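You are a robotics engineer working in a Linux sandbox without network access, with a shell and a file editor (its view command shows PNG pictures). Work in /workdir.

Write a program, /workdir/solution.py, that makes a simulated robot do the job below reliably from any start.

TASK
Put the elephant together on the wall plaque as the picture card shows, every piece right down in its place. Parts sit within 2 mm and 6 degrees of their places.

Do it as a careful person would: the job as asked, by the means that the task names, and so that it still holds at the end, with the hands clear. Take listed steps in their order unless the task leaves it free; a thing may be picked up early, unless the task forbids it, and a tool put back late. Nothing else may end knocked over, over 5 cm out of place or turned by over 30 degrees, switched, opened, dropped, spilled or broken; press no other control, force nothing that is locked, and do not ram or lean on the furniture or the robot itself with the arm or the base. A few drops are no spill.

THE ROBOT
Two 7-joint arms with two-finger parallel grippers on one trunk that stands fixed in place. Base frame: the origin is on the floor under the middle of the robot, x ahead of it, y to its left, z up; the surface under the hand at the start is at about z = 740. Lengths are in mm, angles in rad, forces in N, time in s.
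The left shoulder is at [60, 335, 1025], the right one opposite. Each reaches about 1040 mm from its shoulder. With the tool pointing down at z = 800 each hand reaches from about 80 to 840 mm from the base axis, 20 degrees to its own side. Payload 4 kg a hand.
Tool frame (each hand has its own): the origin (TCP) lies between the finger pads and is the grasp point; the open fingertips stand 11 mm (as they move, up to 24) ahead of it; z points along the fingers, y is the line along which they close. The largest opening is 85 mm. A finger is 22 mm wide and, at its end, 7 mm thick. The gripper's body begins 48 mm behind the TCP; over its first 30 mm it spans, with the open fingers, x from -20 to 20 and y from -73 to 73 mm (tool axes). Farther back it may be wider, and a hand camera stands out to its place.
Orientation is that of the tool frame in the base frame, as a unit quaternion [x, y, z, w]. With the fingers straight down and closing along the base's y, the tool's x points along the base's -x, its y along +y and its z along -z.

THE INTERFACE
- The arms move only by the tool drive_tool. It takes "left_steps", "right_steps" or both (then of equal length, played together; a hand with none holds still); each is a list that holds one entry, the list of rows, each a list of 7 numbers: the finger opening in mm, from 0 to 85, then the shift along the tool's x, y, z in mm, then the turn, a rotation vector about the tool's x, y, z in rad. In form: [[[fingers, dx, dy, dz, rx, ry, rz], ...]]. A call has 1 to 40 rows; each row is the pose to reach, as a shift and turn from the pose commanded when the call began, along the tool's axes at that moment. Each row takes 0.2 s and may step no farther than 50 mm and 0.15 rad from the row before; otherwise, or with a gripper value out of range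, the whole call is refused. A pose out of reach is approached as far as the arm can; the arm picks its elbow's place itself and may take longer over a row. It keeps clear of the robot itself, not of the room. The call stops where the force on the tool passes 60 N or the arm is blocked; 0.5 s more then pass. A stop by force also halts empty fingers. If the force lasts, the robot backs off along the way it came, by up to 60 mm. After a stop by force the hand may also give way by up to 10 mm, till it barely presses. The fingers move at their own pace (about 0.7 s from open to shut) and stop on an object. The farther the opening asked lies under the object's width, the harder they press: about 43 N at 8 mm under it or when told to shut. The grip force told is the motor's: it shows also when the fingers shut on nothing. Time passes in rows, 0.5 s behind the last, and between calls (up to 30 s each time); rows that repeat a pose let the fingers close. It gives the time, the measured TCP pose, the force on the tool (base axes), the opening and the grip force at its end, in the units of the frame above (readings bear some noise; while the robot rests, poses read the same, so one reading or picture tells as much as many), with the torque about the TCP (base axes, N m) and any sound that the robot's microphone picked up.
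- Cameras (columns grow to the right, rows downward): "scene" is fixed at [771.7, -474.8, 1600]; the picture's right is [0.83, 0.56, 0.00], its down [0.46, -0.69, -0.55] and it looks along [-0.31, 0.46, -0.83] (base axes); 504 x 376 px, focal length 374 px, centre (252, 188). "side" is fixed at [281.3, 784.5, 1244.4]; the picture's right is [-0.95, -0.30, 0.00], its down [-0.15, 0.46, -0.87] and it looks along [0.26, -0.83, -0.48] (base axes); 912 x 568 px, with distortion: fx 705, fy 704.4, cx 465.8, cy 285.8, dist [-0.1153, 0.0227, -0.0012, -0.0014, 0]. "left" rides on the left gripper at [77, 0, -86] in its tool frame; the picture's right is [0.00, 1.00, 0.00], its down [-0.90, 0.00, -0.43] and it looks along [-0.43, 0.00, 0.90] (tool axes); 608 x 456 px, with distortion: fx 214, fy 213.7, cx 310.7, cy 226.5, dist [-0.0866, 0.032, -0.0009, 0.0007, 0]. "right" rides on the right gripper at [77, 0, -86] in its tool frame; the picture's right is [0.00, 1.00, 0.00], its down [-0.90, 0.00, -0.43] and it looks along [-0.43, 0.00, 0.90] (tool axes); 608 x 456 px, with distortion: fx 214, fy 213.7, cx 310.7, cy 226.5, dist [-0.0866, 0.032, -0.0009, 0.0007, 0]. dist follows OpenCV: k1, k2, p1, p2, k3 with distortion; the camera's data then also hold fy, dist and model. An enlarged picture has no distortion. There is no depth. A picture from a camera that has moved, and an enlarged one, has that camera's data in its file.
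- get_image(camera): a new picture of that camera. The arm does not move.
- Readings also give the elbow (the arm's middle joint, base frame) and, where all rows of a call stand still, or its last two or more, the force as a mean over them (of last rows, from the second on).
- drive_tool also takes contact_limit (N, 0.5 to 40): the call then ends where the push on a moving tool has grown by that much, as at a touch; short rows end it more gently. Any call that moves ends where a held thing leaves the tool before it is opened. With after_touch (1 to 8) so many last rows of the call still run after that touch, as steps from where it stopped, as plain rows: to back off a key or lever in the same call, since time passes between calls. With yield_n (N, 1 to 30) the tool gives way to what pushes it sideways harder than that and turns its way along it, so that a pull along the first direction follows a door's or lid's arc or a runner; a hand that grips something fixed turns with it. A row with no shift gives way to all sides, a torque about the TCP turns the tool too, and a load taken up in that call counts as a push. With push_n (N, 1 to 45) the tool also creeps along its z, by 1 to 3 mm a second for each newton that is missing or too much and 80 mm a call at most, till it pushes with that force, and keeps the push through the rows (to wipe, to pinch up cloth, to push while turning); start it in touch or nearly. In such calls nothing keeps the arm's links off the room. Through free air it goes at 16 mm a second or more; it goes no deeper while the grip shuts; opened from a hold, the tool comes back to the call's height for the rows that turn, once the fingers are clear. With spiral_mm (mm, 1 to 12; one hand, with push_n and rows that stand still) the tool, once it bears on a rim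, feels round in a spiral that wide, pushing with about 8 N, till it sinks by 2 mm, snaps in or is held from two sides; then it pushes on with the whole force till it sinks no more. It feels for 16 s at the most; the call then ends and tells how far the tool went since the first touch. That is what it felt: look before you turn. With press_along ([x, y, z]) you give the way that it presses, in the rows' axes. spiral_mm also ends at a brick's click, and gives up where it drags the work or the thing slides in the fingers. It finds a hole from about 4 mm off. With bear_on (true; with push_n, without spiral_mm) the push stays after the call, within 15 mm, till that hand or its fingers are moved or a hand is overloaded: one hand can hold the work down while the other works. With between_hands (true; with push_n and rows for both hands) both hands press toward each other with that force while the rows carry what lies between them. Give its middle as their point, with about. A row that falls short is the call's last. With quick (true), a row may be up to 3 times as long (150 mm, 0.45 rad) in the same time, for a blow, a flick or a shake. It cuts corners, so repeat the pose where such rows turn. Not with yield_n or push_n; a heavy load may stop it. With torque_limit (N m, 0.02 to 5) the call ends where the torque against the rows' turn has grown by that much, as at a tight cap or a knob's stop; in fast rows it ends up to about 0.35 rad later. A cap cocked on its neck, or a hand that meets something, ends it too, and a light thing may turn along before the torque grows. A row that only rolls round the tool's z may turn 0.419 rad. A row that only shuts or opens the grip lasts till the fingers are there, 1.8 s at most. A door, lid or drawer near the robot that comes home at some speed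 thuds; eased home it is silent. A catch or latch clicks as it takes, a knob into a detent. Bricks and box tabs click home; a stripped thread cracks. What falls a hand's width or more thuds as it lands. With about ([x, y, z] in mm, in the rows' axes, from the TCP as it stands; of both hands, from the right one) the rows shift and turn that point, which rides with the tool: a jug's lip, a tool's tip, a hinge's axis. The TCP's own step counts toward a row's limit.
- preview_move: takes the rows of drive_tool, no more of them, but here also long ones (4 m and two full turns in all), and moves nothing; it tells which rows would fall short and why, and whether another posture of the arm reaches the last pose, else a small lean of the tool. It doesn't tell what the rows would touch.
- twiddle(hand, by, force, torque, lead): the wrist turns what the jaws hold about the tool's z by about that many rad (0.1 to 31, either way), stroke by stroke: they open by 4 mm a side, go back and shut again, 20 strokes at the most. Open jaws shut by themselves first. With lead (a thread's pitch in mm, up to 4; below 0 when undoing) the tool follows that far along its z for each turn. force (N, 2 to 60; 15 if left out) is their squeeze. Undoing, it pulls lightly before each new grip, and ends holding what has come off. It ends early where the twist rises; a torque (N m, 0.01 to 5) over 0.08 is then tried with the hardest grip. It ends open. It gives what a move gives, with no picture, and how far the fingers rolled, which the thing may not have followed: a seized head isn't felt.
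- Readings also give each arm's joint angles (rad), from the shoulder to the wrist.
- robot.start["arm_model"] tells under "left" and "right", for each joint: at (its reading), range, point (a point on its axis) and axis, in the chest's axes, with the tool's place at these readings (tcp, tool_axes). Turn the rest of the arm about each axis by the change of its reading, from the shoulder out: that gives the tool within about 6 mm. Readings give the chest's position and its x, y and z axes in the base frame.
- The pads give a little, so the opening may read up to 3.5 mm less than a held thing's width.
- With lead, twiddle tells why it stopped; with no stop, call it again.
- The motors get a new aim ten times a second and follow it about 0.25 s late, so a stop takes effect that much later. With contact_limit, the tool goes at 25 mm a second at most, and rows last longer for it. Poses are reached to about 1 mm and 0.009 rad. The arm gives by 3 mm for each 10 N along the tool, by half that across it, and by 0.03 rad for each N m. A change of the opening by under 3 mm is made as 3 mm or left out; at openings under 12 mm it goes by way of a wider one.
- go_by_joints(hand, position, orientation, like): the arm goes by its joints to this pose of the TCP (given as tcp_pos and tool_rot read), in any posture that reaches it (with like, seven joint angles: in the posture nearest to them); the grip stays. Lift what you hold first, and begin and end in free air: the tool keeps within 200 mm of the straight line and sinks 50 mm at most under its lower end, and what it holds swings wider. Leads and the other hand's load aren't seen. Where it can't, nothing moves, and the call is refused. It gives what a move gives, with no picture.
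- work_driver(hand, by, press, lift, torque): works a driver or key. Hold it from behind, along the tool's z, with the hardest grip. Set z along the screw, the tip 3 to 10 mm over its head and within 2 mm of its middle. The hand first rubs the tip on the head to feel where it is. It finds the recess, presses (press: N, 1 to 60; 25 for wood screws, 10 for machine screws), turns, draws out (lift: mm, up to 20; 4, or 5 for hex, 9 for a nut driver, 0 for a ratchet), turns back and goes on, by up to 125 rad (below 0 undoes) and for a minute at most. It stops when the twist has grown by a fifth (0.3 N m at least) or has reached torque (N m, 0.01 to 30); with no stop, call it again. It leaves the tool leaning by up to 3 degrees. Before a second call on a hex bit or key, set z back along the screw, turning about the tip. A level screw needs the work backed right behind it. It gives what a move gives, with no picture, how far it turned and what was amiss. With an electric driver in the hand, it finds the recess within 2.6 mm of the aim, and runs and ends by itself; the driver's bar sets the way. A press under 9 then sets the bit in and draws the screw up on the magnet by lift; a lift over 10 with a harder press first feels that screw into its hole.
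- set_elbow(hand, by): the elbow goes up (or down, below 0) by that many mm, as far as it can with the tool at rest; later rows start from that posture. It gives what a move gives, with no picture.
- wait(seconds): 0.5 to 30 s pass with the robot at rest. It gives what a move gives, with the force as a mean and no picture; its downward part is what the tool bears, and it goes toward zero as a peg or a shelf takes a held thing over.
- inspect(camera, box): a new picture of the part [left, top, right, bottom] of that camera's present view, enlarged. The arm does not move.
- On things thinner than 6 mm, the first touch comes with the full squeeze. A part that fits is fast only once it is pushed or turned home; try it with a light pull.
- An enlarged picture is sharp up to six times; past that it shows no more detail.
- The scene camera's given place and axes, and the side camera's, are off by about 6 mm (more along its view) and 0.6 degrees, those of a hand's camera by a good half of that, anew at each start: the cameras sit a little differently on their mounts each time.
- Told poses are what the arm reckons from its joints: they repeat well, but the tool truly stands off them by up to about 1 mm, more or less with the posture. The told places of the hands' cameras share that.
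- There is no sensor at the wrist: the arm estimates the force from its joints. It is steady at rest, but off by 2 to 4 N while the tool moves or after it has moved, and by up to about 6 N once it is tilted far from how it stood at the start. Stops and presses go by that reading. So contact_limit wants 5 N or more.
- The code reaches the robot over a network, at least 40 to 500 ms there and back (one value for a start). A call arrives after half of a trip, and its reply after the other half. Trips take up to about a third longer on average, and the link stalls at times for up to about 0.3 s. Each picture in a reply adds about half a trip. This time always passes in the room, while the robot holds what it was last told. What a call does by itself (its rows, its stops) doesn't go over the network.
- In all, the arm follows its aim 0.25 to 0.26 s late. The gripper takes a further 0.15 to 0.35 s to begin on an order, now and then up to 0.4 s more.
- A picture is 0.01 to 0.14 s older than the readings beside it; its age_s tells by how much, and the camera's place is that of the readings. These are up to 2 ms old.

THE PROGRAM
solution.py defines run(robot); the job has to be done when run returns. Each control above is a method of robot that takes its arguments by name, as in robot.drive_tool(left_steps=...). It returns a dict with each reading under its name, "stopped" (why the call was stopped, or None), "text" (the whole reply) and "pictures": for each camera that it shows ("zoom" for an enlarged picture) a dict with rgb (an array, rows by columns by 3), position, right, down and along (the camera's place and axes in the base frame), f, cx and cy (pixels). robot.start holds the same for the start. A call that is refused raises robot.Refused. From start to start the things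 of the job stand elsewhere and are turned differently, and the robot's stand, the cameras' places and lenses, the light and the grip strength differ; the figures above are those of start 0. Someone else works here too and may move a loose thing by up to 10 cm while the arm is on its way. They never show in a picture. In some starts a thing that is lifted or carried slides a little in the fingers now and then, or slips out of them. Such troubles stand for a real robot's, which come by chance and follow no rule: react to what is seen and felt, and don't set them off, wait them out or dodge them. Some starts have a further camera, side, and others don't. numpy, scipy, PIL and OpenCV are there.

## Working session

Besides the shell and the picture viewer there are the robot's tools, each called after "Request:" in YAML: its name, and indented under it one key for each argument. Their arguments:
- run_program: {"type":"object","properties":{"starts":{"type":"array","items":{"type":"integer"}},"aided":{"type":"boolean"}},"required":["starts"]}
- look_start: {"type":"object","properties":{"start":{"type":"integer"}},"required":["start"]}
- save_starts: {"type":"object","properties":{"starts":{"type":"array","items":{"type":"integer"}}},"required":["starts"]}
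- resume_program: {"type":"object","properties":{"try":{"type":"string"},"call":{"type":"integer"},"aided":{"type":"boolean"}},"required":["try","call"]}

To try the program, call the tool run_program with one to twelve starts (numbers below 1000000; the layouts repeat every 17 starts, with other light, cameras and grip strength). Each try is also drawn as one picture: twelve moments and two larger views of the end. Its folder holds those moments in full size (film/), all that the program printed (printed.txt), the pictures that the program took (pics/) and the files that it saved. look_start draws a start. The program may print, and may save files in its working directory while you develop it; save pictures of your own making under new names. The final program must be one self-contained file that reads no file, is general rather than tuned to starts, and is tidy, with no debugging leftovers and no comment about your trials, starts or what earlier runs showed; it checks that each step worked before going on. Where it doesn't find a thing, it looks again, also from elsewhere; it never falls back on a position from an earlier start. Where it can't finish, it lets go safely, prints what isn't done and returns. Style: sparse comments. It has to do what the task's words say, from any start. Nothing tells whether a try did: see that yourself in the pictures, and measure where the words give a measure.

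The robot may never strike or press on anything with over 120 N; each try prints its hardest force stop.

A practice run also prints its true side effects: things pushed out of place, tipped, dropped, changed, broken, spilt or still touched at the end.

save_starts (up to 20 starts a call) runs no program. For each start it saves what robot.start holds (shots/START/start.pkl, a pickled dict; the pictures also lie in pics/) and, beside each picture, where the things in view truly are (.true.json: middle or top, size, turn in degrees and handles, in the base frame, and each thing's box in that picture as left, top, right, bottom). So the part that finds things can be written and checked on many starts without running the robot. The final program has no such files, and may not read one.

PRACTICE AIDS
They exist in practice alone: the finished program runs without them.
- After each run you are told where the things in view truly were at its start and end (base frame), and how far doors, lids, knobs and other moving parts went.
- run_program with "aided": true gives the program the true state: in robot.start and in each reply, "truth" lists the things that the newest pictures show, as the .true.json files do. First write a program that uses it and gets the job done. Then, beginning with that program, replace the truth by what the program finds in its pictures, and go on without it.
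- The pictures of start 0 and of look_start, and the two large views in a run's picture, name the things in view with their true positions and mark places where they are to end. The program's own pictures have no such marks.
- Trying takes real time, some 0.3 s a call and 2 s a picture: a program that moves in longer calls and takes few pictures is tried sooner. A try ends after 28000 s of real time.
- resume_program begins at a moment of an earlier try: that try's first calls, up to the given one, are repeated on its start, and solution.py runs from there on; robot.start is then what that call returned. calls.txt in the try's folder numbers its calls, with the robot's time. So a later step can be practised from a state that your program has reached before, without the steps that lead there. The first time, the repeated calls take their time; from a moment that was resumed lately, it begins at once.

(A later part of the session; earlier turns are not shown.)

View /workdir/v/ov.png

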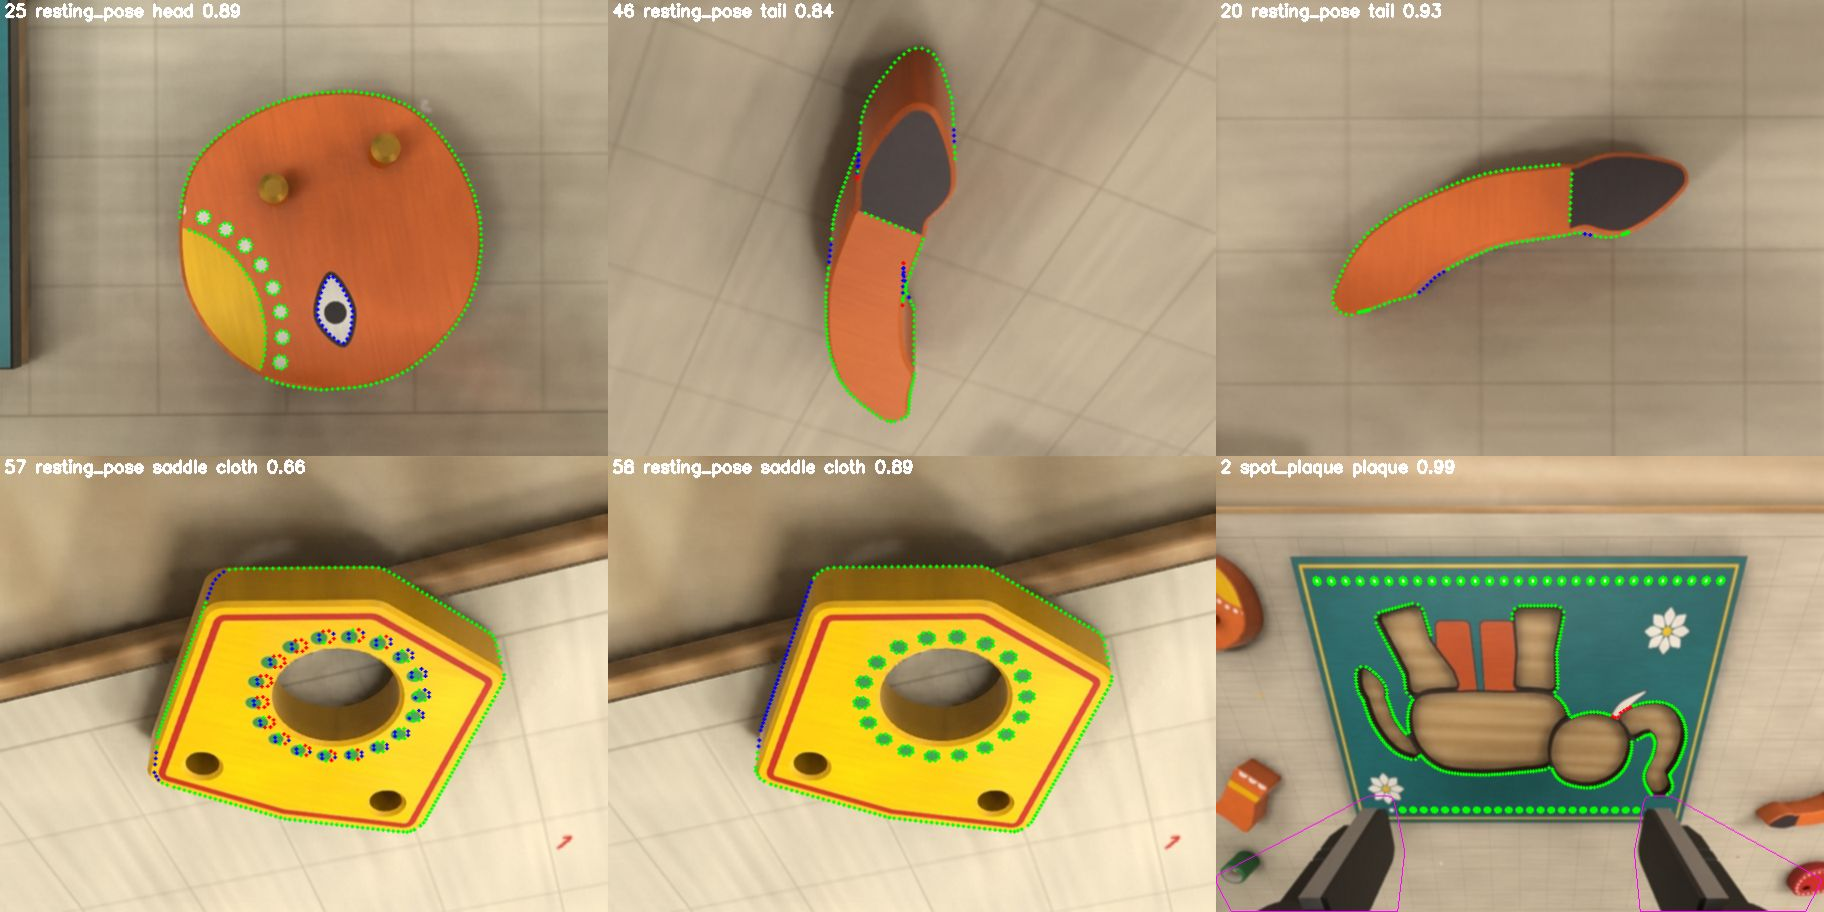

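```bash
cd /workdir && ls && cat mk.sh && cat src/a_head.py && cat src/b_models.py && wc src/*
```

```text
b2.py
b3.py
b4.py
b5.py
b6.py
b7.py
build1.py
build2.py
build3.py
build4.py
cal0.py
cal1.pkl
cal1.py
cal2.pkl
cal2.py
cal3.pkl
cal3.py
col.py
data.pkl
exp1.py
exp2.py
exp3.py
exp4.py
lib0.py
main.py
mk.sh
models1.pkl
ov.py
paint.pkl
pics
reg.pkl
runs
sheet.py
shots
solution.py
src
start0
t1.py
t2.py
t3.py
v
#!/bin/bash
# mk.sh [dev]: assemble main.py and solution.py
cd /workdir
python3 - "$@" <<'PY'
import sys,glob
s=''.join(open(f).read() for f in sorted(glob.glob('src/[a-y]_*.py'))).replace('@SHAPES@',open('src/shapes.txt').read())
s=s.rstrip()+'\n'
open('main.py','w').write(s)
if len(sys.argv)>1:
    if sys.argv[1]!='none': open('solution.py','w').write(s+'\n\n'+''.join(open(f'src/z_{a}.py').read() for a in sys.argv[1:]))
else: open('solution.py','w').write(s)
PY
"""Put the elephant together on the wall plaque.

The hand cameras fit the known shapes of the plaque and the pieces to the pictures. Each piece
is gripped so that the fingers are free where it lies and where it goes, measured again in the
hand, lowered by touch and checked after it is let go. A piece that cannot go straight to its
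place is first set down on the board. Poses are 4 x 4 matrices; lengths are in mm.
"""
import itertools
import math
from collections import namedtuple

import cv2
import numpy as np
from scipy.ndimage import gaussian_filter1d
from scipy.optimize import least_squares
from scipy.spatial.transform import Rotation

# Outlines and paint of the finished elephant: x,y from the middle of the plaque's face.
@SHAPES@
TABLE_Z = 740.0
PLAQUE_SIZE = np.array([250.0, 180.0])
BOARD_Z, BOARD_X, BOARD_Y = -12.0, (-340, 340), (-115, 215)  # from the plaque's face
BOARD_THICKNESS = 8.0
CARD_FOOT, CARD_SLOPE = 228.0, 1.73
RIM_WIDTH, CHAMFER, PEG_HEIGHT = 2.2, 1.0, 10.5
CARRY_HEIGHT = 33.0

CAMERA_AT = np.array([77.0, 0.0, -86.3])
CAMERA_AXES = np.array([[0, 1, 0], [-0.9026, 0, -0.4305], [-0.4305, 0, 0.9026]]).T
WRIST_LENGTH, WRIST_REACH = 309.5, 720.0
GOOD_FIT = 0.6
UP = np.array([0.0, 0.0, 1.0])


# ---------------------------------------------------------------- geometry

def pose(at=(0, 0, 0), turn=(0, 0, 0)):
    T = np.eye(4)
    T[:3, :3] = turn if np.ndim(turn) == 2 else cv2.Rodrigues(np.array(turn, float))[0]
    T[:3, 3] = at
    return T


def twist(T):
    return np.r_[T[:3, 3], Rotation.from_matrix(T[:3, :3]).as_rotvec()]


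def apply(T, points):
    return np.asarray(points, float) @ T[:3, :3].T + T[:3, 3]


def lifted(T, height):
    return pose(height * UP) @ T


def tilt(T):
    return math.acos(np.clip(T[2, 2], -1, 1))


def unit(v):
    return v / np.maximum(np.linalg.norm(v, axis=-1, keepdims=True), 1e-9)


def at_height(xy, z):
    return np.column_stack([xy, np.broadcast_to(z, len(xy))])


def grid(xs, ys, zs):
    return np.array(list(itertools.product(xs, ys, zs)), float)


def points(name):
    return np.array([pair.split(",") for pair in SHAPES[name].split()], float)


def circle(centre, radius, count=48):
    angle = np.arange(count) * 2 * math.pi / count
    return np.add(centre, radius * np.c_[np.cos(angle), np.sin(angle)])


def ring(polygon, spacing=1.0):
    """Evenly spaced points round a polygon, with their outward normals."""
    closed = np.vstack([polygon, polygon[:1]])
    run = np.r_[0, np.cumsum(np.linalg.norm(np.diff(closed, axis=0), axis=1))]
    steps = np.linspace(0, run[-1], max(8, round(run[-1] / spacing)), endpoint=False)
    xy = np.c_[np.interp(steps, run, closed[:, 0]), np.interp(steps, run, closed[:, 1])]
    along = unit(np.roll(xy, -1, 0) - np.roll(xy, 1, 0))
    return xy, np.c_[along[:, 1], -along[:, 0]]


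def depth_in(polygon, xy):
    contour = polygon.astype(np.float32)
    return np.array([cv2.pointPolygonTest(contour, (float(x), float(y)), True) for x, y in xy])


def fill(canvas, pixels, value=1):
    corners = np.round(np.clip(pixels, -2e4, 2e4) * 8).astype(np.int32)
    cv2.fillPoly(canvas, [corners], value, shift=3)


def lookup(canvas, pixels):
    column, row = np.round(pixels).astype(int).T
    return canvas[row.clip(0, canvas.shape[0] - 1), column.clip(0, canvas.shape[1] - 1)]


def tool_pose(at, yaw, lean=(0, 0, 0)):
    return pose(at, lean) @ pose(turn=yaw * UP) @ np.diag([-1.0, 1.0, -1.0, 1.0])


def yaw_and_lean(T):
    lean = unit(np.array([T[1, 2], -T[0, 2], 0])) * (math.pi - tilt(T))
    x = pose(turn=-lean)[:3, :3] @ T[:3, 0]
    return math.atan2(-x[1], -x[0]), lean


def fingertip(opening):
    """How far the fingertips stand ahead of the TCP; the linkage swings them."""
    return math.sqrt(57.5 ** 2 - (opening / 2 - 5.5) ** 2) - 33


FINGER = np.vstack([grid(np.linspace(-half, half, 5), np.linspace(0.5, thick, 3), [-back])
                    for back, half, thick in ((0, 11, 7), (7, 11, 11), (18, 11, 15), (38, 16, 24))])
HAND = np.vstack([grid((-20, 0, 20), np.linspace(-73, 73, 9), [-48]),
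                  at_height(circle((0, 0), 48, 12), -85), at_height(circle((0, 0), 50, 12), -250),
                  grid((55, 77, 100), (-24, 0, 24), (-72, -110)), grid([95], (-45, 45), [-185])])


def finger_points(opening, side):
    return (FINGER + [0, opening / 2, fingertip(opening)]) * [1, side, 1]


def gripper_points(opening):
    return np.vstack([finger_points(opening, 1), finger_points(opening, -1), HAND])


# ---------------------------------------------------------------- the things

# Points on boundaries of a thing's own colour: place, direction along and out, and the width of
# the mark that they belong to.
Edges = namedtuple("Edges", "at along out size")
Grasp = namedtuple("Grasp", "cost tool width")


def flat_edges(xy, normals, z, size):
    out = at_height(normals, 0)
    return Edges(at_height(xy, z), np.cross(UP, out), out, np.full(len(xy), float(size)))


def join(parts):
    return Edges(*map(np.concatenate, zip(*parts)))


def select(edges, keep):
    return Edges(*(field[keep] for field in edges))


class Piece:
    """A painted prism. Its frame is in the middle of its underside, with the plaque's axes.

    pinches are (x, y, closing direction in degrees, cost). The piece rests at z = floor and is
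    guided by its recess, pegs or socket over the last `entry` mm.
    """

    def __init__(self, name, pinches, outline=None, colour="orange", height=17.0, floor=-6.0,
                 entry=6.0, base=None, paint=(), pegs=()):
        outline = points(name) if outline is None else outline
        moments = cv2.moments(outline.astype(np.float32))
        centre = np.array([moments["m10"], moments["m01"]]) / moments["m00"]
        self.name, self.colour, self.height = name, colour, height
        self.entry, self.base = entry, base
        self.home = pose((*centre, floor))
        self.area = moments["m00"]
        self.outline, self.normals = ring(outline - centre)
        self.round = np.ptp(np.linalg.norm(self.outline, axis=1)) < 0.5
        self.paint = [(kind, mark - centre) for kind, mark in paint]
        self.pegs = [circle(peg - centre, 2.5, 8) for peg in pegs]
        self.points = np.vstack([at_height(self.outline[::3], z) for z in (0, height)])
        self.middle = pose(UP * height / 2)
        self.bare = np.ones(len(self.outline), bool)
        self.marks = []
        for kind, mark in self.paint:
            self.bare &= depth_in(mark, self.outline) < -1.6
            xy, normals = ring(mark)
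            inner = depth_in(self.outline, xy) > 1.6
            if kind != "hole":
                size = min(cv2.minAreaRect(mark.astype(np.float32))[1])
                self.marks.append(flat_edges(xy[inner], -normals[inner], height, size))
        self.grasps = [grasp for pinch in pinches for grasp in self.grasps_at(*pinch)]
        self.pose, self.seated = None, False

    def centre(self, T=None):
        return ((self.pose if T is None else T) @ self.middle)[:3, 3]

    def attitudes(self):
        """The ways in which the piece may lie: (turn, height of its middle over the support)."""
        def round_about(turn, height, count):
            return [(pose(turn=yaw * UP) @ pose(turn=turn), height)
                    for yaw in np.arange(count) * 2 * math.pi / count]

        if not self.round:
            return round_about((0, 0, 0), self.height / 2, 60)
        return (round_about((0, 0, 0), self.height / 2, 1)
                + round_about((math.pi / 2, 0, 0), self.outline[:, 0].max(), 24))

    def edges(self, eye):
        """Silhouette and paint edges as seen from a point in the piece's frame."""
        h, c, out = self.height, CHAMFER, at_height(self.normals, 0)
        corners = np.array([(-c, h), (0, h - c), (0, c), (-c, 0)])
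        faces = unit(np.array([(0, 1), (1, 1), (1, 0), (1, -1), (0, -1.0)]))
        seen_from = at_height(((eye[:2] - self.outline) * self.normals).sum(1)[:, None], eye[2])
        facing = seen_from @ faces.T > (corners[[0, 0, 1, 2, 3]] * faces).sum(1)
        parts = list(self.marks) if eye[2] > h + 0.3 * np.linalg.norm(eye[:2]) else []
        for k, (inset, z) in enumerate(corners):
            rim = flat_edges(self.outline + inset * self.normals, self.normals, z, np.inf)
            across, upward = faces[k] + faces[k + 1]
            rim = rim._replace(out=unit(across * out + upward * UP))
            parts.append(select(rim, (facing[:, k] != facing[:, k + 1]) & (self.bare | (k > 1))))
        for i in np.flatnonzero(facing[:, 2] != np.roll(facing[:, 2], 1)):
            line = grid(self.outline[i, :1], self.outline[i, 1:], np.arange(2.5, h - 2, 1.5))
            parts.append(Edges(line, 0 * line + UP, 0 * line + out[i], np.full(len(line), np.inf)))
        return join(parts)

    def draw(self, canvas, view, T):
        eye = apply(np.linalg.inv(T), view.eye)
        low, high = (view.project(apply(T, at_height(self.outline, z))) for z in (0, self.height))
        facing = ((eye[:2] - self.outline) * self.normals).sum(1) > 0
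        cuts = np.flatnonzero(facing != np.roll(facing, 1))
        for first, last in zip(cuts, np.roll(cuts, -1)):
            wall = np.arange(first, first + (last - first) % len(low) + 1) % len(low)
            fill(canvas, np.vstack([low[wall], high[wall[::-1]]]))
        fill(canvas, low)
        fill(canvas, high)

    def grasps_at(self, x, y, direction, cost):
        """Tool poses, upright and pitched, that close on the outline near a point."""
        middle = pose((x - self.home[0, 3], y - self.home[1, 3], 0),
                      math.radians(direction - 90) * UP)
        along, across = ((self.outline - middle[:2, 3]) @ middle[:2, :2]).T
        across = across[np.abs(along) <= 11]
        middle, width = middle @ pose((0, (across.min() + across.max()) / 2, 0)), np.ptp(across)
        free = self.entry + 2 if self.height > self.entry + 5 else 2
        ways = [(0, free, 0), (0, self.height - 5.5, 1.5), (0.15, free - 0.5, 1.5),
                (0.3, free - 0.5, 3), (0.7, 3, 6), (math.pi / 2, self.height / 2 - 11, 6)]
        for (size, lowest, extra), yaw in itertools.product(ways, (0, math.pi)):
            for pitch in {size, -size}:
                tips = tool_pose(UP * (lowest + 11 * math.sin(size)), yaw)
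                back = fingertip(width - 1) - (4 if size > 1 else 0)
                tool = middle @ tips @ pose(turn=(0, pitch, 0)) @ pose(-back * UP)
                yield Grasp(cost + extra, tool, width)


def elephant():
    """The pieces in the order in which they go on; the slim ones need room for the fingers."""
    def dots(centres, radius, kind="mark"):
        return [(kind, circle(centre, radius, 24)) for centre in centres]

    def leg(side, pinches):
        return Piece(side + " leg", pinches, paint=[("yellow", points(side + " band")),
                                                    *dots(points(side + " toes"), 2.8)])

    tail = Piece("tail", [(91, 4, 17, 0), (93, -6, 10, 0.5), (85, 16, 30, 1), (94, -14, 7, 2)],
                 paint=[("mark", points("tuft"))])
    trunk = Piece("trunk", [(-102, 37, -10, 0), (-101, 44, -2, 1)])
    head = Piece("head", [(-49.3, 29, angle, 0) for angle in range(2, 180, 20)],
                 pegs=points("head pegs"), paint=[("yellow", points("cap")), ("mark", points("eye")),
                                                  *dots(points("cap dots"), 1.2)])
    body = Piece("body", [(23, 16, 90, 0), (34, 16, 90, 1), (10, 16, 91, 1)],
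                 pegs=points("body pegs"))
    front = leg("front", [(-11, -40, -1, 0), (-11, -46, -1, 1), (-11, -39, 88, 2)])
    hind = leg("hind", [(65, -44, 20, 0), (67, -50, 19, 1), (63, -38, 100, 2)])
    on_pegs = dict(height=10.0, floor=11.0, entry=PEG_HEIGHT)
    ear = Piece("ear", [(-33.5, 28, 7, 0), (-33.5, 23, 2, 1), (-35, 25, 93, 3)], colour="red",
                paint=dots(points("ear dots"), 0.9) + dots(points("head pegs"), 2.9, "hole"),
                base=head, **on_pegs)
    socket = (25.0, 13.0)
    cloth = Piece("saddle cloth", [(25, 21, 0, 0), (25, 13, 0, 1), (25, 29, 0, 1), (25, 19, 90, 3)],
                  paint=dots(circle(socket, 13.5, 18), 1.24) + dots([socket], 10.4, "hole")
                  + dots(points("body pegs"), 2.9, "hole"), colour="yellow", base=body, **on_pegs)
    boss = Piece("mirror boss", [(*socket, angle, 0) for angle in range(0, 180, 15)],
                 outline=circle(socket, 10), colour="green", height=19.0, floor=11.0, entry=10.0,
                 base=cloth, paint=dots([socket], 7.1, "hole"))
    return [tail, trunk, head, body, front, hind, ear, cloth, boss]


class Plaque:
    """The plaque's face, known by the rims of its recesses and its two rows of dots."""
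    name, colour = "plaque", "teal"

    def __init__(self, pieces):
        recesses = [(p.outline + p.home[:2, 3] + RIM_WIDTH * p.normals, p.normals)
                    for p in pieces if p.base is None]
        not_teal = [rim for rim, _ in recesses] + [points("painted legs")]
        parts = []
        for rim, normals in recesses:
            keep = np.all([depth_in(other, rim + 2 * normals) < 0 for other in not_teal], 0)
            parts.append(flat_edges(rim[keep][::2], -normals[keep][::2], 0, np.inf))
        for centre in itertools.product(np.linspace(-113, 113, 29), (-78, 78)):
            xy, normals = ring(circle(centre, 1.75), 1.5)
            parts.append(flat_edges(xy, -normals, 0, 3.5))
        self.all_edges = join(parts)
        self.pose = None

    def edges(self, eye):
        return self.all_edges


  135   567  4475 src/a_head.py
  171  1118  9086 src/b_models.py
  226  1473 11515 src/c_vision.py
  162   818  7777 src/d_arm.py
  570  2869 25810 src/e_job.py
   76   459  5088 src/shapes.txt
   81   496  5073 src/z_dev.py
 1421  7800 68824 total
```

```bash
cd /workdir && cat src/c_vision.py && cat src/d_arm.py
```

```text
# ---------------------------------------------------------------- seeing

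def has_colour(rgb, colour):
    log = np.log(rgb + 8.0)
    a, b = log[..., 0] - log[..., 1], log[..., 1] - log[..., 2]
    warm = (a - 0.4 * b > 0.16) & (a > 0.3) & (rgb[..., 0] - rgb[..., 1] > 18)
    if colour == "orange":
        return warm
    if colour == "red":
        return warm & (b < 0.3 * a)
    if colour == "yellow":
        return (b > 0.72) & (a < 0.45 * b)
    if colour == "green":
        return (a < -0.15) & (b > 0.12 - 0.2 * a)
    return (a < -0.15) & (b < 0.12 - 0.2 * a)


class View:
    """An undistorted picture, the camera's pose, and the gripper that shows in it."""

    def __init__(self, rgb, focal, centre, camera, tool, opening):
        self.rgb, self.focal, self.centre = rgb, focal, np.asarray(centre, float)
        self.camera, self.tool, self.opening = camera, tool, opening

    @property
    def eye(self):
        return self.camera[:3, 3]

    def project(self, world):
        local = (world - self.eye) @ self.camera[:3, :3]
        return local[..., :2] / np.maximum(local[..., 2:], 5) * self.focal + self.centre

    def ground(self, pixel, z):
        ray = self.camera[:3, :3] @ np.r_[(pixel - self.centre) / self.focal, 1]
        return self.eye + ray * (z - self.eye[2]) / min(ray[2], -1e-3)

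    def scale(self, point):
        return self.focal / max((point - self.eye) @ self.camera[:3, 2], 5)

    def contains(self, pixels, margin):
        size = np.array(self.rgb.shape[1::-1])
        return np.all((pixels > margin) & (pixels < size - 1 - margin), -1)

    def blank(self):
        return np.zeros(self.rgb.shape[:2], np.uint8)

    def gripper_mask(self):
        mask = self.blank()
        parts = [np.vstack([finger_points(self.opening, side), grid((-18, 18), [30 * side], [-48])])
                 for side in (1, -1)]
        for part in parts + [grid((-20, 20), (-73, 73), (-48, -60))]:
            pixels = self.project(apply(self.tool, part)).astype(np.float32)
            fill(mask, cv2.convexHull(pixels)[:, 0])
        return grow(mask, self.focal / 70)

    def cut(self, corner, size, factor):
        """A rescaled part of this view, and the matrix that cuts it out."""
        warp = np.c_[factor * np.eye(2), -factor * np.asarray(corner)]
        smooth = cv2.GaussianBlur(self.rgb, (0, 0), 0.35 / factor)
        rgb = cv2.warpAffine(smooth, warp, tuple(int(v * factor) for v in size))
        return View(rgb, self.focal * factor, (self.centre - corner) * factor, self.camera,
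                    self.tool, self.opening), warp


def grow(mask, radius):
    width = 2 * max(1, round(radius)) + 1
    return cv2.dilate(mask, cv2.getStructuringElement(cv2.MORPH_ELLIPSE, (width, width)))


def edge_offsets(view, colour, pixels, normals, scale, reach):
    """How far along each normal the colour really ends, in pixels; nan where it does not."""
    step = max(0.4, 0.1 * scale)
    inner = round(max(scale, 3) / step)
    outer = round(max(1.2 * scale, 0.65 * reach * scale, 3.5) / step)
    span = round(max(reach * scale, 2.5) / step)
    ticks = np.arange(-span - 2 * inner, span + inner + outer + 1)
    where = (pixels[:, None] + ticks[:, None] * step * normals[:, None]).astype(np.float32)
    profile = cv2.remap(view.rgb, where[..., 0], where[..., 1], cv2.INTER_LINEAR,
                        borderMode=cv2.BORDER_REPLICATE)
    total = np.cumsum(has_colour(profile, colour), 1)
    k = np.arange(-span, span + 1) + span + 2 * inner
    drop = (total[:, k] - total[:, k - inner]) / inner - (total[:, k + outer] - total[:, k]) / outer
    best = np.argmax(drop - 0.2 * np.abs(ticks[k]) / span, 1)
    rows, rough = np.arange(len(pixels))[:, None], k[best][:, None]

    # Sharpen on the part of the inner colour that light and shade outside cannot change.
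    inside = profile[rows, rough - np.arange(inner // 2, inner + inner // 2)].mean(1)
    outside = unit(profile[rows, rough + np.arange(inner // 2, outer + 1)].mean(1) + 1)
    weights = unit(inside - (inside * outside).sum(1, keepdims=True) * outside)
    signal = (profile * weights[:, None]).sum(2)
    fall = -gaussian_filter1d(signal, max(0.7 / step, 1.5), axis=1, order=1)
    near = np.arange(-inner, inner // 2 + 1)
    window = fall[rows, rough + near]
    peak = np.maximum(window - 0.6 * window.max(1, keepdims=True), 0) + 1e-9
    offsets = (ticks[rough[:, 0]] + (peak * near).sum(1) / peak.sum(1)) * step
    return np.where(drop[rows[:, 0], best] > 0.45, offsets, np.nan)


def match_edges(thing, T, view, masks, reach, floor):
    """Visible model edges with their picture normals and the pixels at which they are found."""
    cover, alike = masks
    edges = thing.edges(apply(np.linalg.inv(T), view.eye))
    world = apply(T, edges.at)
    pixels = view.project(world)
    scale = view.scale(T[:3, 3])
    along = unit(view.project(apply(T, edges.at + 0.1 * edges.along)) - pixels)
    normals = np.c_[along[:, 1], -along[:, 0]]
    outward = view.project(apply(T, edges.at + 0.1 * edges.out)) - pixels
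    normals *= np.sign((outward * normals).sum(1, keepdims=True))
    keep = view.contains(pixels, 8) & (lookup(cover, pixels) == 0) & (world[:, 2] > floor)
    keep &= (edges.size * scale > 5) & (edges.size > 1.5 * reach)
    if isinstance(thing, Piece):
        alike = alike.copy()
        thing.draw(alike, view, T)
        keep &= np.isfinite(edges.size) | (lookup(alike, pixels + normals * (2 * scale + 1)) == 0)
    at, pixels, normals = edges.at[keep], pixels[keep], normals[keep]
    offsets = edge_offsets(view, thing.colour, pixels, normals, scale, reach) if len(at) else at[:, 0]
    return at, normals, pixels + offsets[:, None] * normals, scale


def fit(thing, start, sights, spread, reach=4.0, frame=None, floor=-np.inf):
    """Fit a pose to the edges in (view, masks) pairs; gives it and the share of edges that agree.

    spread is the doubt in start, as shifts and turns in frame (by default the thing's own).
    """
    frame = start if frame is None else frame
    local = np.linalg.inv(frame) @ start
    prior = np.diag(1 / np.square(spread))
    moved = frame
    for span in [reach, reach, max(reach * 0.7, 1), max(reach * 0.45, 1), 1.2, 1.0, 0.9]:
        matches = [(view, *match_edges(thing, moved @ local, view, masks, span, floor))
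                   for view, masks in sights]
        for _ in range(3):
            hessian, gradient = prior.copy(), prior @ twist(np.linalg.inv(frame) @ moved)
            agree = []
            for view, at, normals, found, scale in matches:
                at = apply(local, at)
                to_camera = np.linalg.inv(view.camera) @ moved
                seen = apply(to_camera, at)
                rays = seen[:, :2] / seen[:, 2:]
                error = ((rays * view.focal + view.centre - found) * normals).sum(1)
                error = np.nan_to_num(error, nan=1e4)
                slope = np.c_[normals, -(normals * rays).sum(1)] * view.focal / seen[:, 2:]
                slope = slope @ to_camera[:3, :3]
                jacobian = np.c_[slope, np.cross(at, slope)]
                noise = math.hypot(0.3, 0.12 * scale)
                limit = max(3 * noise, span * scale * (1.2 if span > 1.5 else 0.5))
                weight = 0.3 / noise ** 2 * np.maximum(1 - (error / limit) ** 2, 0) ** 2
                hessian += jacobian.T @ (jacobian * weight[:, None])
                gradient += jacobian.T @ (weight * error)
                agree.append(np.sum(np.abs(error) < 3 * noise) / max(len(error), 30))
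            step = -np.linalg.solve(hessian, gradient)
            moved = moved @ pose(step[:3], step[3:])
    return moved @ local, min(agree)


def template(piece, T, view, size):
    """Weights for (own colour, maybe own colour, yellow) pixels, and the pixel of the origin."""
    shift = size / 2 - view.project(piece.centre(T))
    view = View(None, view.focal, view.centre + shift, view.camera, None, None)
    label = np.zeros((size, size), np.uint8)
    piece.draw(label, view, T)
    halo = grow(label, 3) > label
    if apply(np.linalg.inv(T), view.eye)[2] > piece.height:
        for kind, mark in piece.paint:
            if np.ptp(mark[:, 0]) > 4:
                fill(label, view.project(apply(T, at_height(mark, piece.height))),
                     3 if kind == "yellow" else 2)
    x, y, w, h = cv2.boundingRect(halo.astype(np.uint8))
    weights = np.dstack([-1.0 * halo - 1.5 * (label > 1), label == 1, 2.0 * (label == 3)])
    weights = weights[y:y + h, x:x + w].astype(np.float32)
    return weights / np.maximum(weights, 0).sum(), size / 2 - np.array([x, y])


def candidates(piece, view, unknown, level):
    """Rough poses of a piece, one for each patch of its colour, as (score, pose), best first.

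    level(point) gives the height of the support there, or None where no piece can lie.
    """
    unknown = unknown > 0
    own = (has_colour(view.rgb, piece.colour) & ~unknown).astype(np.uint8)
    own = cv2.morphologyEx(own, cv2.MORPH_OPEN, np.ones((2, 2), np.uint8))
    _, _, stats, middles = cv2.connectedComponentsWithStats(grow(own, view.focal / 150))
    found = []
    for (x, y, w, h, area), middle in zip(stats[1:], middles[1:]):
        support = level(view.ground(middle, TABLE_Z + 15))
        if support is None:
            continue
        scale = view.scale(view.ground(middle, support + piece.height / 2))
        if area < 0.3 * piece.area * scale ** 2 or max(w, h) > 260 * scale:
            continue
        margin = (12 + 0.4 * np.abs(piece.outline).max()) * scale
        factor = (1.6 if piece.round else 0.8) / scale
        part, warp = view.cut(np.array([x, y]) - margin, np.array([w, h]) + 2 * margin, factor)
        hidden = cv2.warpAffine(unknown.astype(np.uint8), warp, part.rgb.shape[1::-1]) > 0
        sure = has_colour(part.rgb, piece.colour) & ~hidden
        layers = np.dstack([sure, sure + 0.6 * hidden, has_colour(part.rgb, "yellow")])
        layers = layers.astype(np.float32)
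        best = (0, None)
        for turn, height in piece.attitudes():
            place = pose(view.ground(middle, support + height)) @ turn @ np.linalg.inv(piece.middle)
            weights, origin = template(piece, place, part, 130)
            if np.all(np.less_equal(weights.shape, layers.shape)):
                _, score, _, corner = cv2.minMaxLoc(cv2.matchTemplate(layers, weights, cv2.TM_CCORR))
                if score > best[0]:
                    place[:3, 3] += part.ground(corner + origin, support + height) - piece.centre(place)
                    best = (score, place)
        if best[0] > 0.4:
            found.append(best)
    return sorted(found, key=lambda entry: -entry[0])


def plaque_guesses(view):
    """Poses of teal rectangles of the plaque's size, either way round."""
    z = TABLE_Z + BOARD_THICKNESS - BOARD_Z
    teal = has_colour(view.rgb, "teal").astype(np.uint8)
    teal = cv2.morphologyEx(teal, cv2.MORPH_OPEN, np.ones((2, 2), np.uint8))
    teal = cv2.morphologyEx(teal, cv2.MORPH_CLOSE, np.ones((5, 5), np.uint8))
    for contour in cv2.findContours(teal, cv2.RETR_EXTERNAL, cv2.CHAIN_APPROX_SIMPLE)[0]:
        flat = np.array([view.ground(pixel, z)[:2] for pixel in contour[:, 0]], np.float32)
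        centre, size, angle = cv2.minAreaRect(flat)
        if np.allclose(sorted(size, reverse=True), PLAQUE_SIZE, rtol=0.15):
            yaw = math.radians(angle + (90 if size[0] < size[1] else 0))
            yield from (pose((*centre, z), (yaw + half) * UP) for half in (0, math.pi))


# ---------------------------------------------------------------- the arms

class Setback(Exception):
    """A step did not work out; the piece has to be looked for again."""


class Arm:
    def __init__(self, robot, hand):
        self.robot, self.hand, self.reply = robot, hand, robot.start
        self.side = 1 if hand == "left" else -1
        self.shoulder = np.add(robot.start["chest position"], (60, 335 * self.side, 0))
        lens = robot.start["pictures"][hand]
        self.lens = np.array([[lens["f"], 0, lens["cx"]], [0, lens["f"], lens["cy"]], [0, 0, 1]])
        self.distortion = np.array(lens.get("dist", np.zeros(5)), float)
        self.picture_size = np.array(lens["rgb"].shape[1::-1], float)
        self.mount = pose(CAMERA_AXES.T @ CAMERA_AT)
        self.offset = np.zeros(3)
        self.opening = 85.0
        self.held = self.grip = self.width = None

    def reading(self, name):
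        return self.reply[f"{self.hand}_{name}"]

    @property
    def tool(self):
        return pose(self.offset + self.reading("tcp_pos"),
                    Rotation.from_quat(self.reading("tool_rot")).as_matrix())

    def wrist(self, T):
        return T[:3, 3] - WRIST_LENGTH * T[:3, 2] - self.shoulder

    def bearing(self, T):
        x, y, _ = self.wrist(T)
        return math.atan2(y, x)

    def winding(self, T, middle=math.pi - 0.27):
        """How far the last joint is turned from the stop at which the camera faces the robot."""
        turn = self.side * (yaw_and_lean(T)[0] - self.bearing(T))
        return middle + math.remainder(turn - middle, 2 * math.pi)

    def reaches(self, T):
        wrist = self.wrist(T)
        span = np.linalg.norm(wrist)
        if not 320 < span < WRIST_REACH:
            return False
        droop = math.acos((span ** 2 + 314 ** 2 - 421 ** 2) / (2 * span * 314))
        forearm = pose(turn=droop * unit(np.cross(UP, wrist)))[:3, :3] @ wrist / span
        return forearm @ T[:3, 2] > -0.3 and 0.25 < self.winding(T) < 2 * math.pi - 0.75

    def path(self, waypoints, step, turn):
        """Poses through the waypoints that turn the wrist the way round that it can go."""
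        def state(T, winding):
            return np.r_[T[:3, 3], self.bearing(T) + self.side * winding, yaw_and_lean(T)[1]]

        last = state(self.tool, self.winding(self.tool, math.pi - self.reading("joint angles")[6]))
        poses = []
        for T in waypoints:
            change = state(T, self.winding(T)) - last
            count = max(np.linalg.norm(change[:3]) / step, np.linalg.norm(change[3:]) / turn)
            for share in np.linspace(0, 1, int(count) + 2)[1:]:
                between = last + share * change
                poses.append(tool_pose(between[:3], between[3], between[4:]))
            last = last + change
        return poses

    def rows(self, poses):
        base = np.linalg.inv(self.tool)
        rows = [[float(self.opening), *map(float, twist(base @ T))] for T in poses]
        return {f"{self.hand}_steps": [rows]}

    def drive(self, poses, **options):
        self.reply = self.robot.drive_tool(**self.rows(poses), **options)
        if self.held and self.reading("opening") < self.opening + 1.5:
            raise Setback("it slipped out of the fingers")
        return self.reply["stopped"]

    def move(self, *waypoints, step=40.0):
        for _ in range(2):
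            poses = self.path(waypoints, step, 0.12)
            for first in range(0, len(poses), 20):
                if self.drive(poses[first:first + 20]):
                    raise Setback("the arm was stopped on its way")
            miss = twist(np.linalg.inv(waypoints[-1]) @ self.tool)
            if np.linalg.norm(miss[:3]) < 2.5 and np.linalg.norm(miss[3:]) < 0.025:
                return
            waypoints = waypoints[-1:]
        raise Setback("the arm fell short")

    def lower(self, target, force=7.0):
        """Go on till the target or a touch; gives the way that is left."""
        self.drive(self.path([target], 4.0, 0.12)[:40], contact_limit=force)
        return np.linalg.norm(target[:3, 3] - self.tool[:3, 3])

    def press(self, force, **options):
        down = -self.tool[2, :3]
        self.drive([self.tool] * 6, push_n=force, press_along=list(map(float, down)), **options)

    def set_fingers(self, opening, rows=3):
        self.opening = float(np.clip(opening, 0, 85))
        self.drive([self.tool] * rows)

    def can_follow(self, waypoints):
        poses = self.path(waypoints, 250.0, 0.8)[:40]
        return "fall short" not in self.robot.preview_move(**self.rows(poses))["text"]

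    def look(self, region=None, margin=12.0):
        """A picture enlarged to some points with a margin in mm, or else the whole view."""
        size, middle = self.picture_size, self.picture_size / 2
        if region is not None:
            camera = self.tool @ pose(turn=CAMERA_AXES) @ self.mount
            seen = apply(np.linalg.inv(camera), region)
            seen[:, 2] = np.maximum(seen[:, 2], np.abs(seen[:, :2]).max(1) / 1.5)
            pixels = cv2.projectPoints(seen, np.zeros(3), np.zeros(3), self.lens, self.distortion)[0]
            border = margin * self.lens[0, 0] / seen[:, 2].mean()
            low = np.maximum(pixels.min((0, 1)) - border, 0)
            high = np.minimum(pixels.max((0, 1)) + border, size)
            size = size * np.clip(((high - low) / size).max(), 0.2, 1)
            middle = np.clip((low + high) / 2, size / 2, self.picture_size - size / 2)
        box = [int(v) for v in np.r_[middle - size / 2, middle + size / 2]]
        shot = self.robot.inspect(camera=self.hand, box=box)["pictures"]["zoom"]
        axes = Rotation.from_matrix(np.transpose([shot["right"], shot["down"], shot["along"]]))
        camera = pose(self.tool[:3, 3], axes.as_matrix()) @ self.mount
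        rgb = cv2.GaussianBlur(np.asarray(shot["rgb"], np.float32), (0, 0), 0.7)
        return View(rgb, shot["f"], (shot["cx"] - 0.5, shot["cy"] - 0.5), camera, self.tool,
                    self.reading("opening"))


class Relief:
    """Heights of the table, board, card, plaque and pieces, grown by 2 mm to every side."""
    CORNER = np.array([-500.0, -350.0])

    def __init__(self, board, plaque, pieces):
        self.to_board = np.linalg.inv(board)
        self.heights = np.full((750, 1000), BOARD_Z - BOARD_THICKNESS, np.float32)
        rectangle = np.array([(-1, -1), (1, -1), (1, 1), (-1, 1)]) / 2
        middle = np.mean([BOARD_X, BOARD_Y], 1)
        self.add(board, rectangle * np.ptp([BOARD_X, BOARD_Y], 1) + middle, BOARD_Z)
        self.add(plaque, rectangle * PLAQUE_SIZE, 0)
        for piece in pieces:
            if tilt(piece.pose) < 0.5:
                self.add(piece.pose, piece.outline, piece.height)
                for peg in piece.pegs:
                    self.add(piece.pose, peg, piece.height + PEG_HEIGHT)
            else:
                cloud = apply(self.to_board @ piece.pose, piece.points)
                hull = cv2.convexHull(cloud[:, :2].astype(np.float32))[:, 0]
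                self.add(board, hull, cloud[:, 2].max())
        behind = np.arange(len(self.heights), dtype=np.float32) + self.CORNER[1] - CARD_FOOT
        card = BOARD_Z - BOARD_THICKNESS + CARD_SLOPE * behind
        self.heights = grow(np.maximum(self.heights, card[:, None].astype(np.float32)), 2)

    def add(self, T, polygon, z):
        face = apply(self.to_board @ T, at_height(polygon, z))
        layer = np.full_like(self.heights, -1e3)
        fill(layer, face[:, :2] - self.CORNER, float(face[:, 2].max()))
        np.maximum(self.heights, layer, out=self.heights)

    def clearance(self, T, cloud):
        cloud = apply(self.to_board @ T, cloud)
        return (cloud[:, 2] - lookup(self.heights, cloud[:, :2] - self.CORNER)).min()
```

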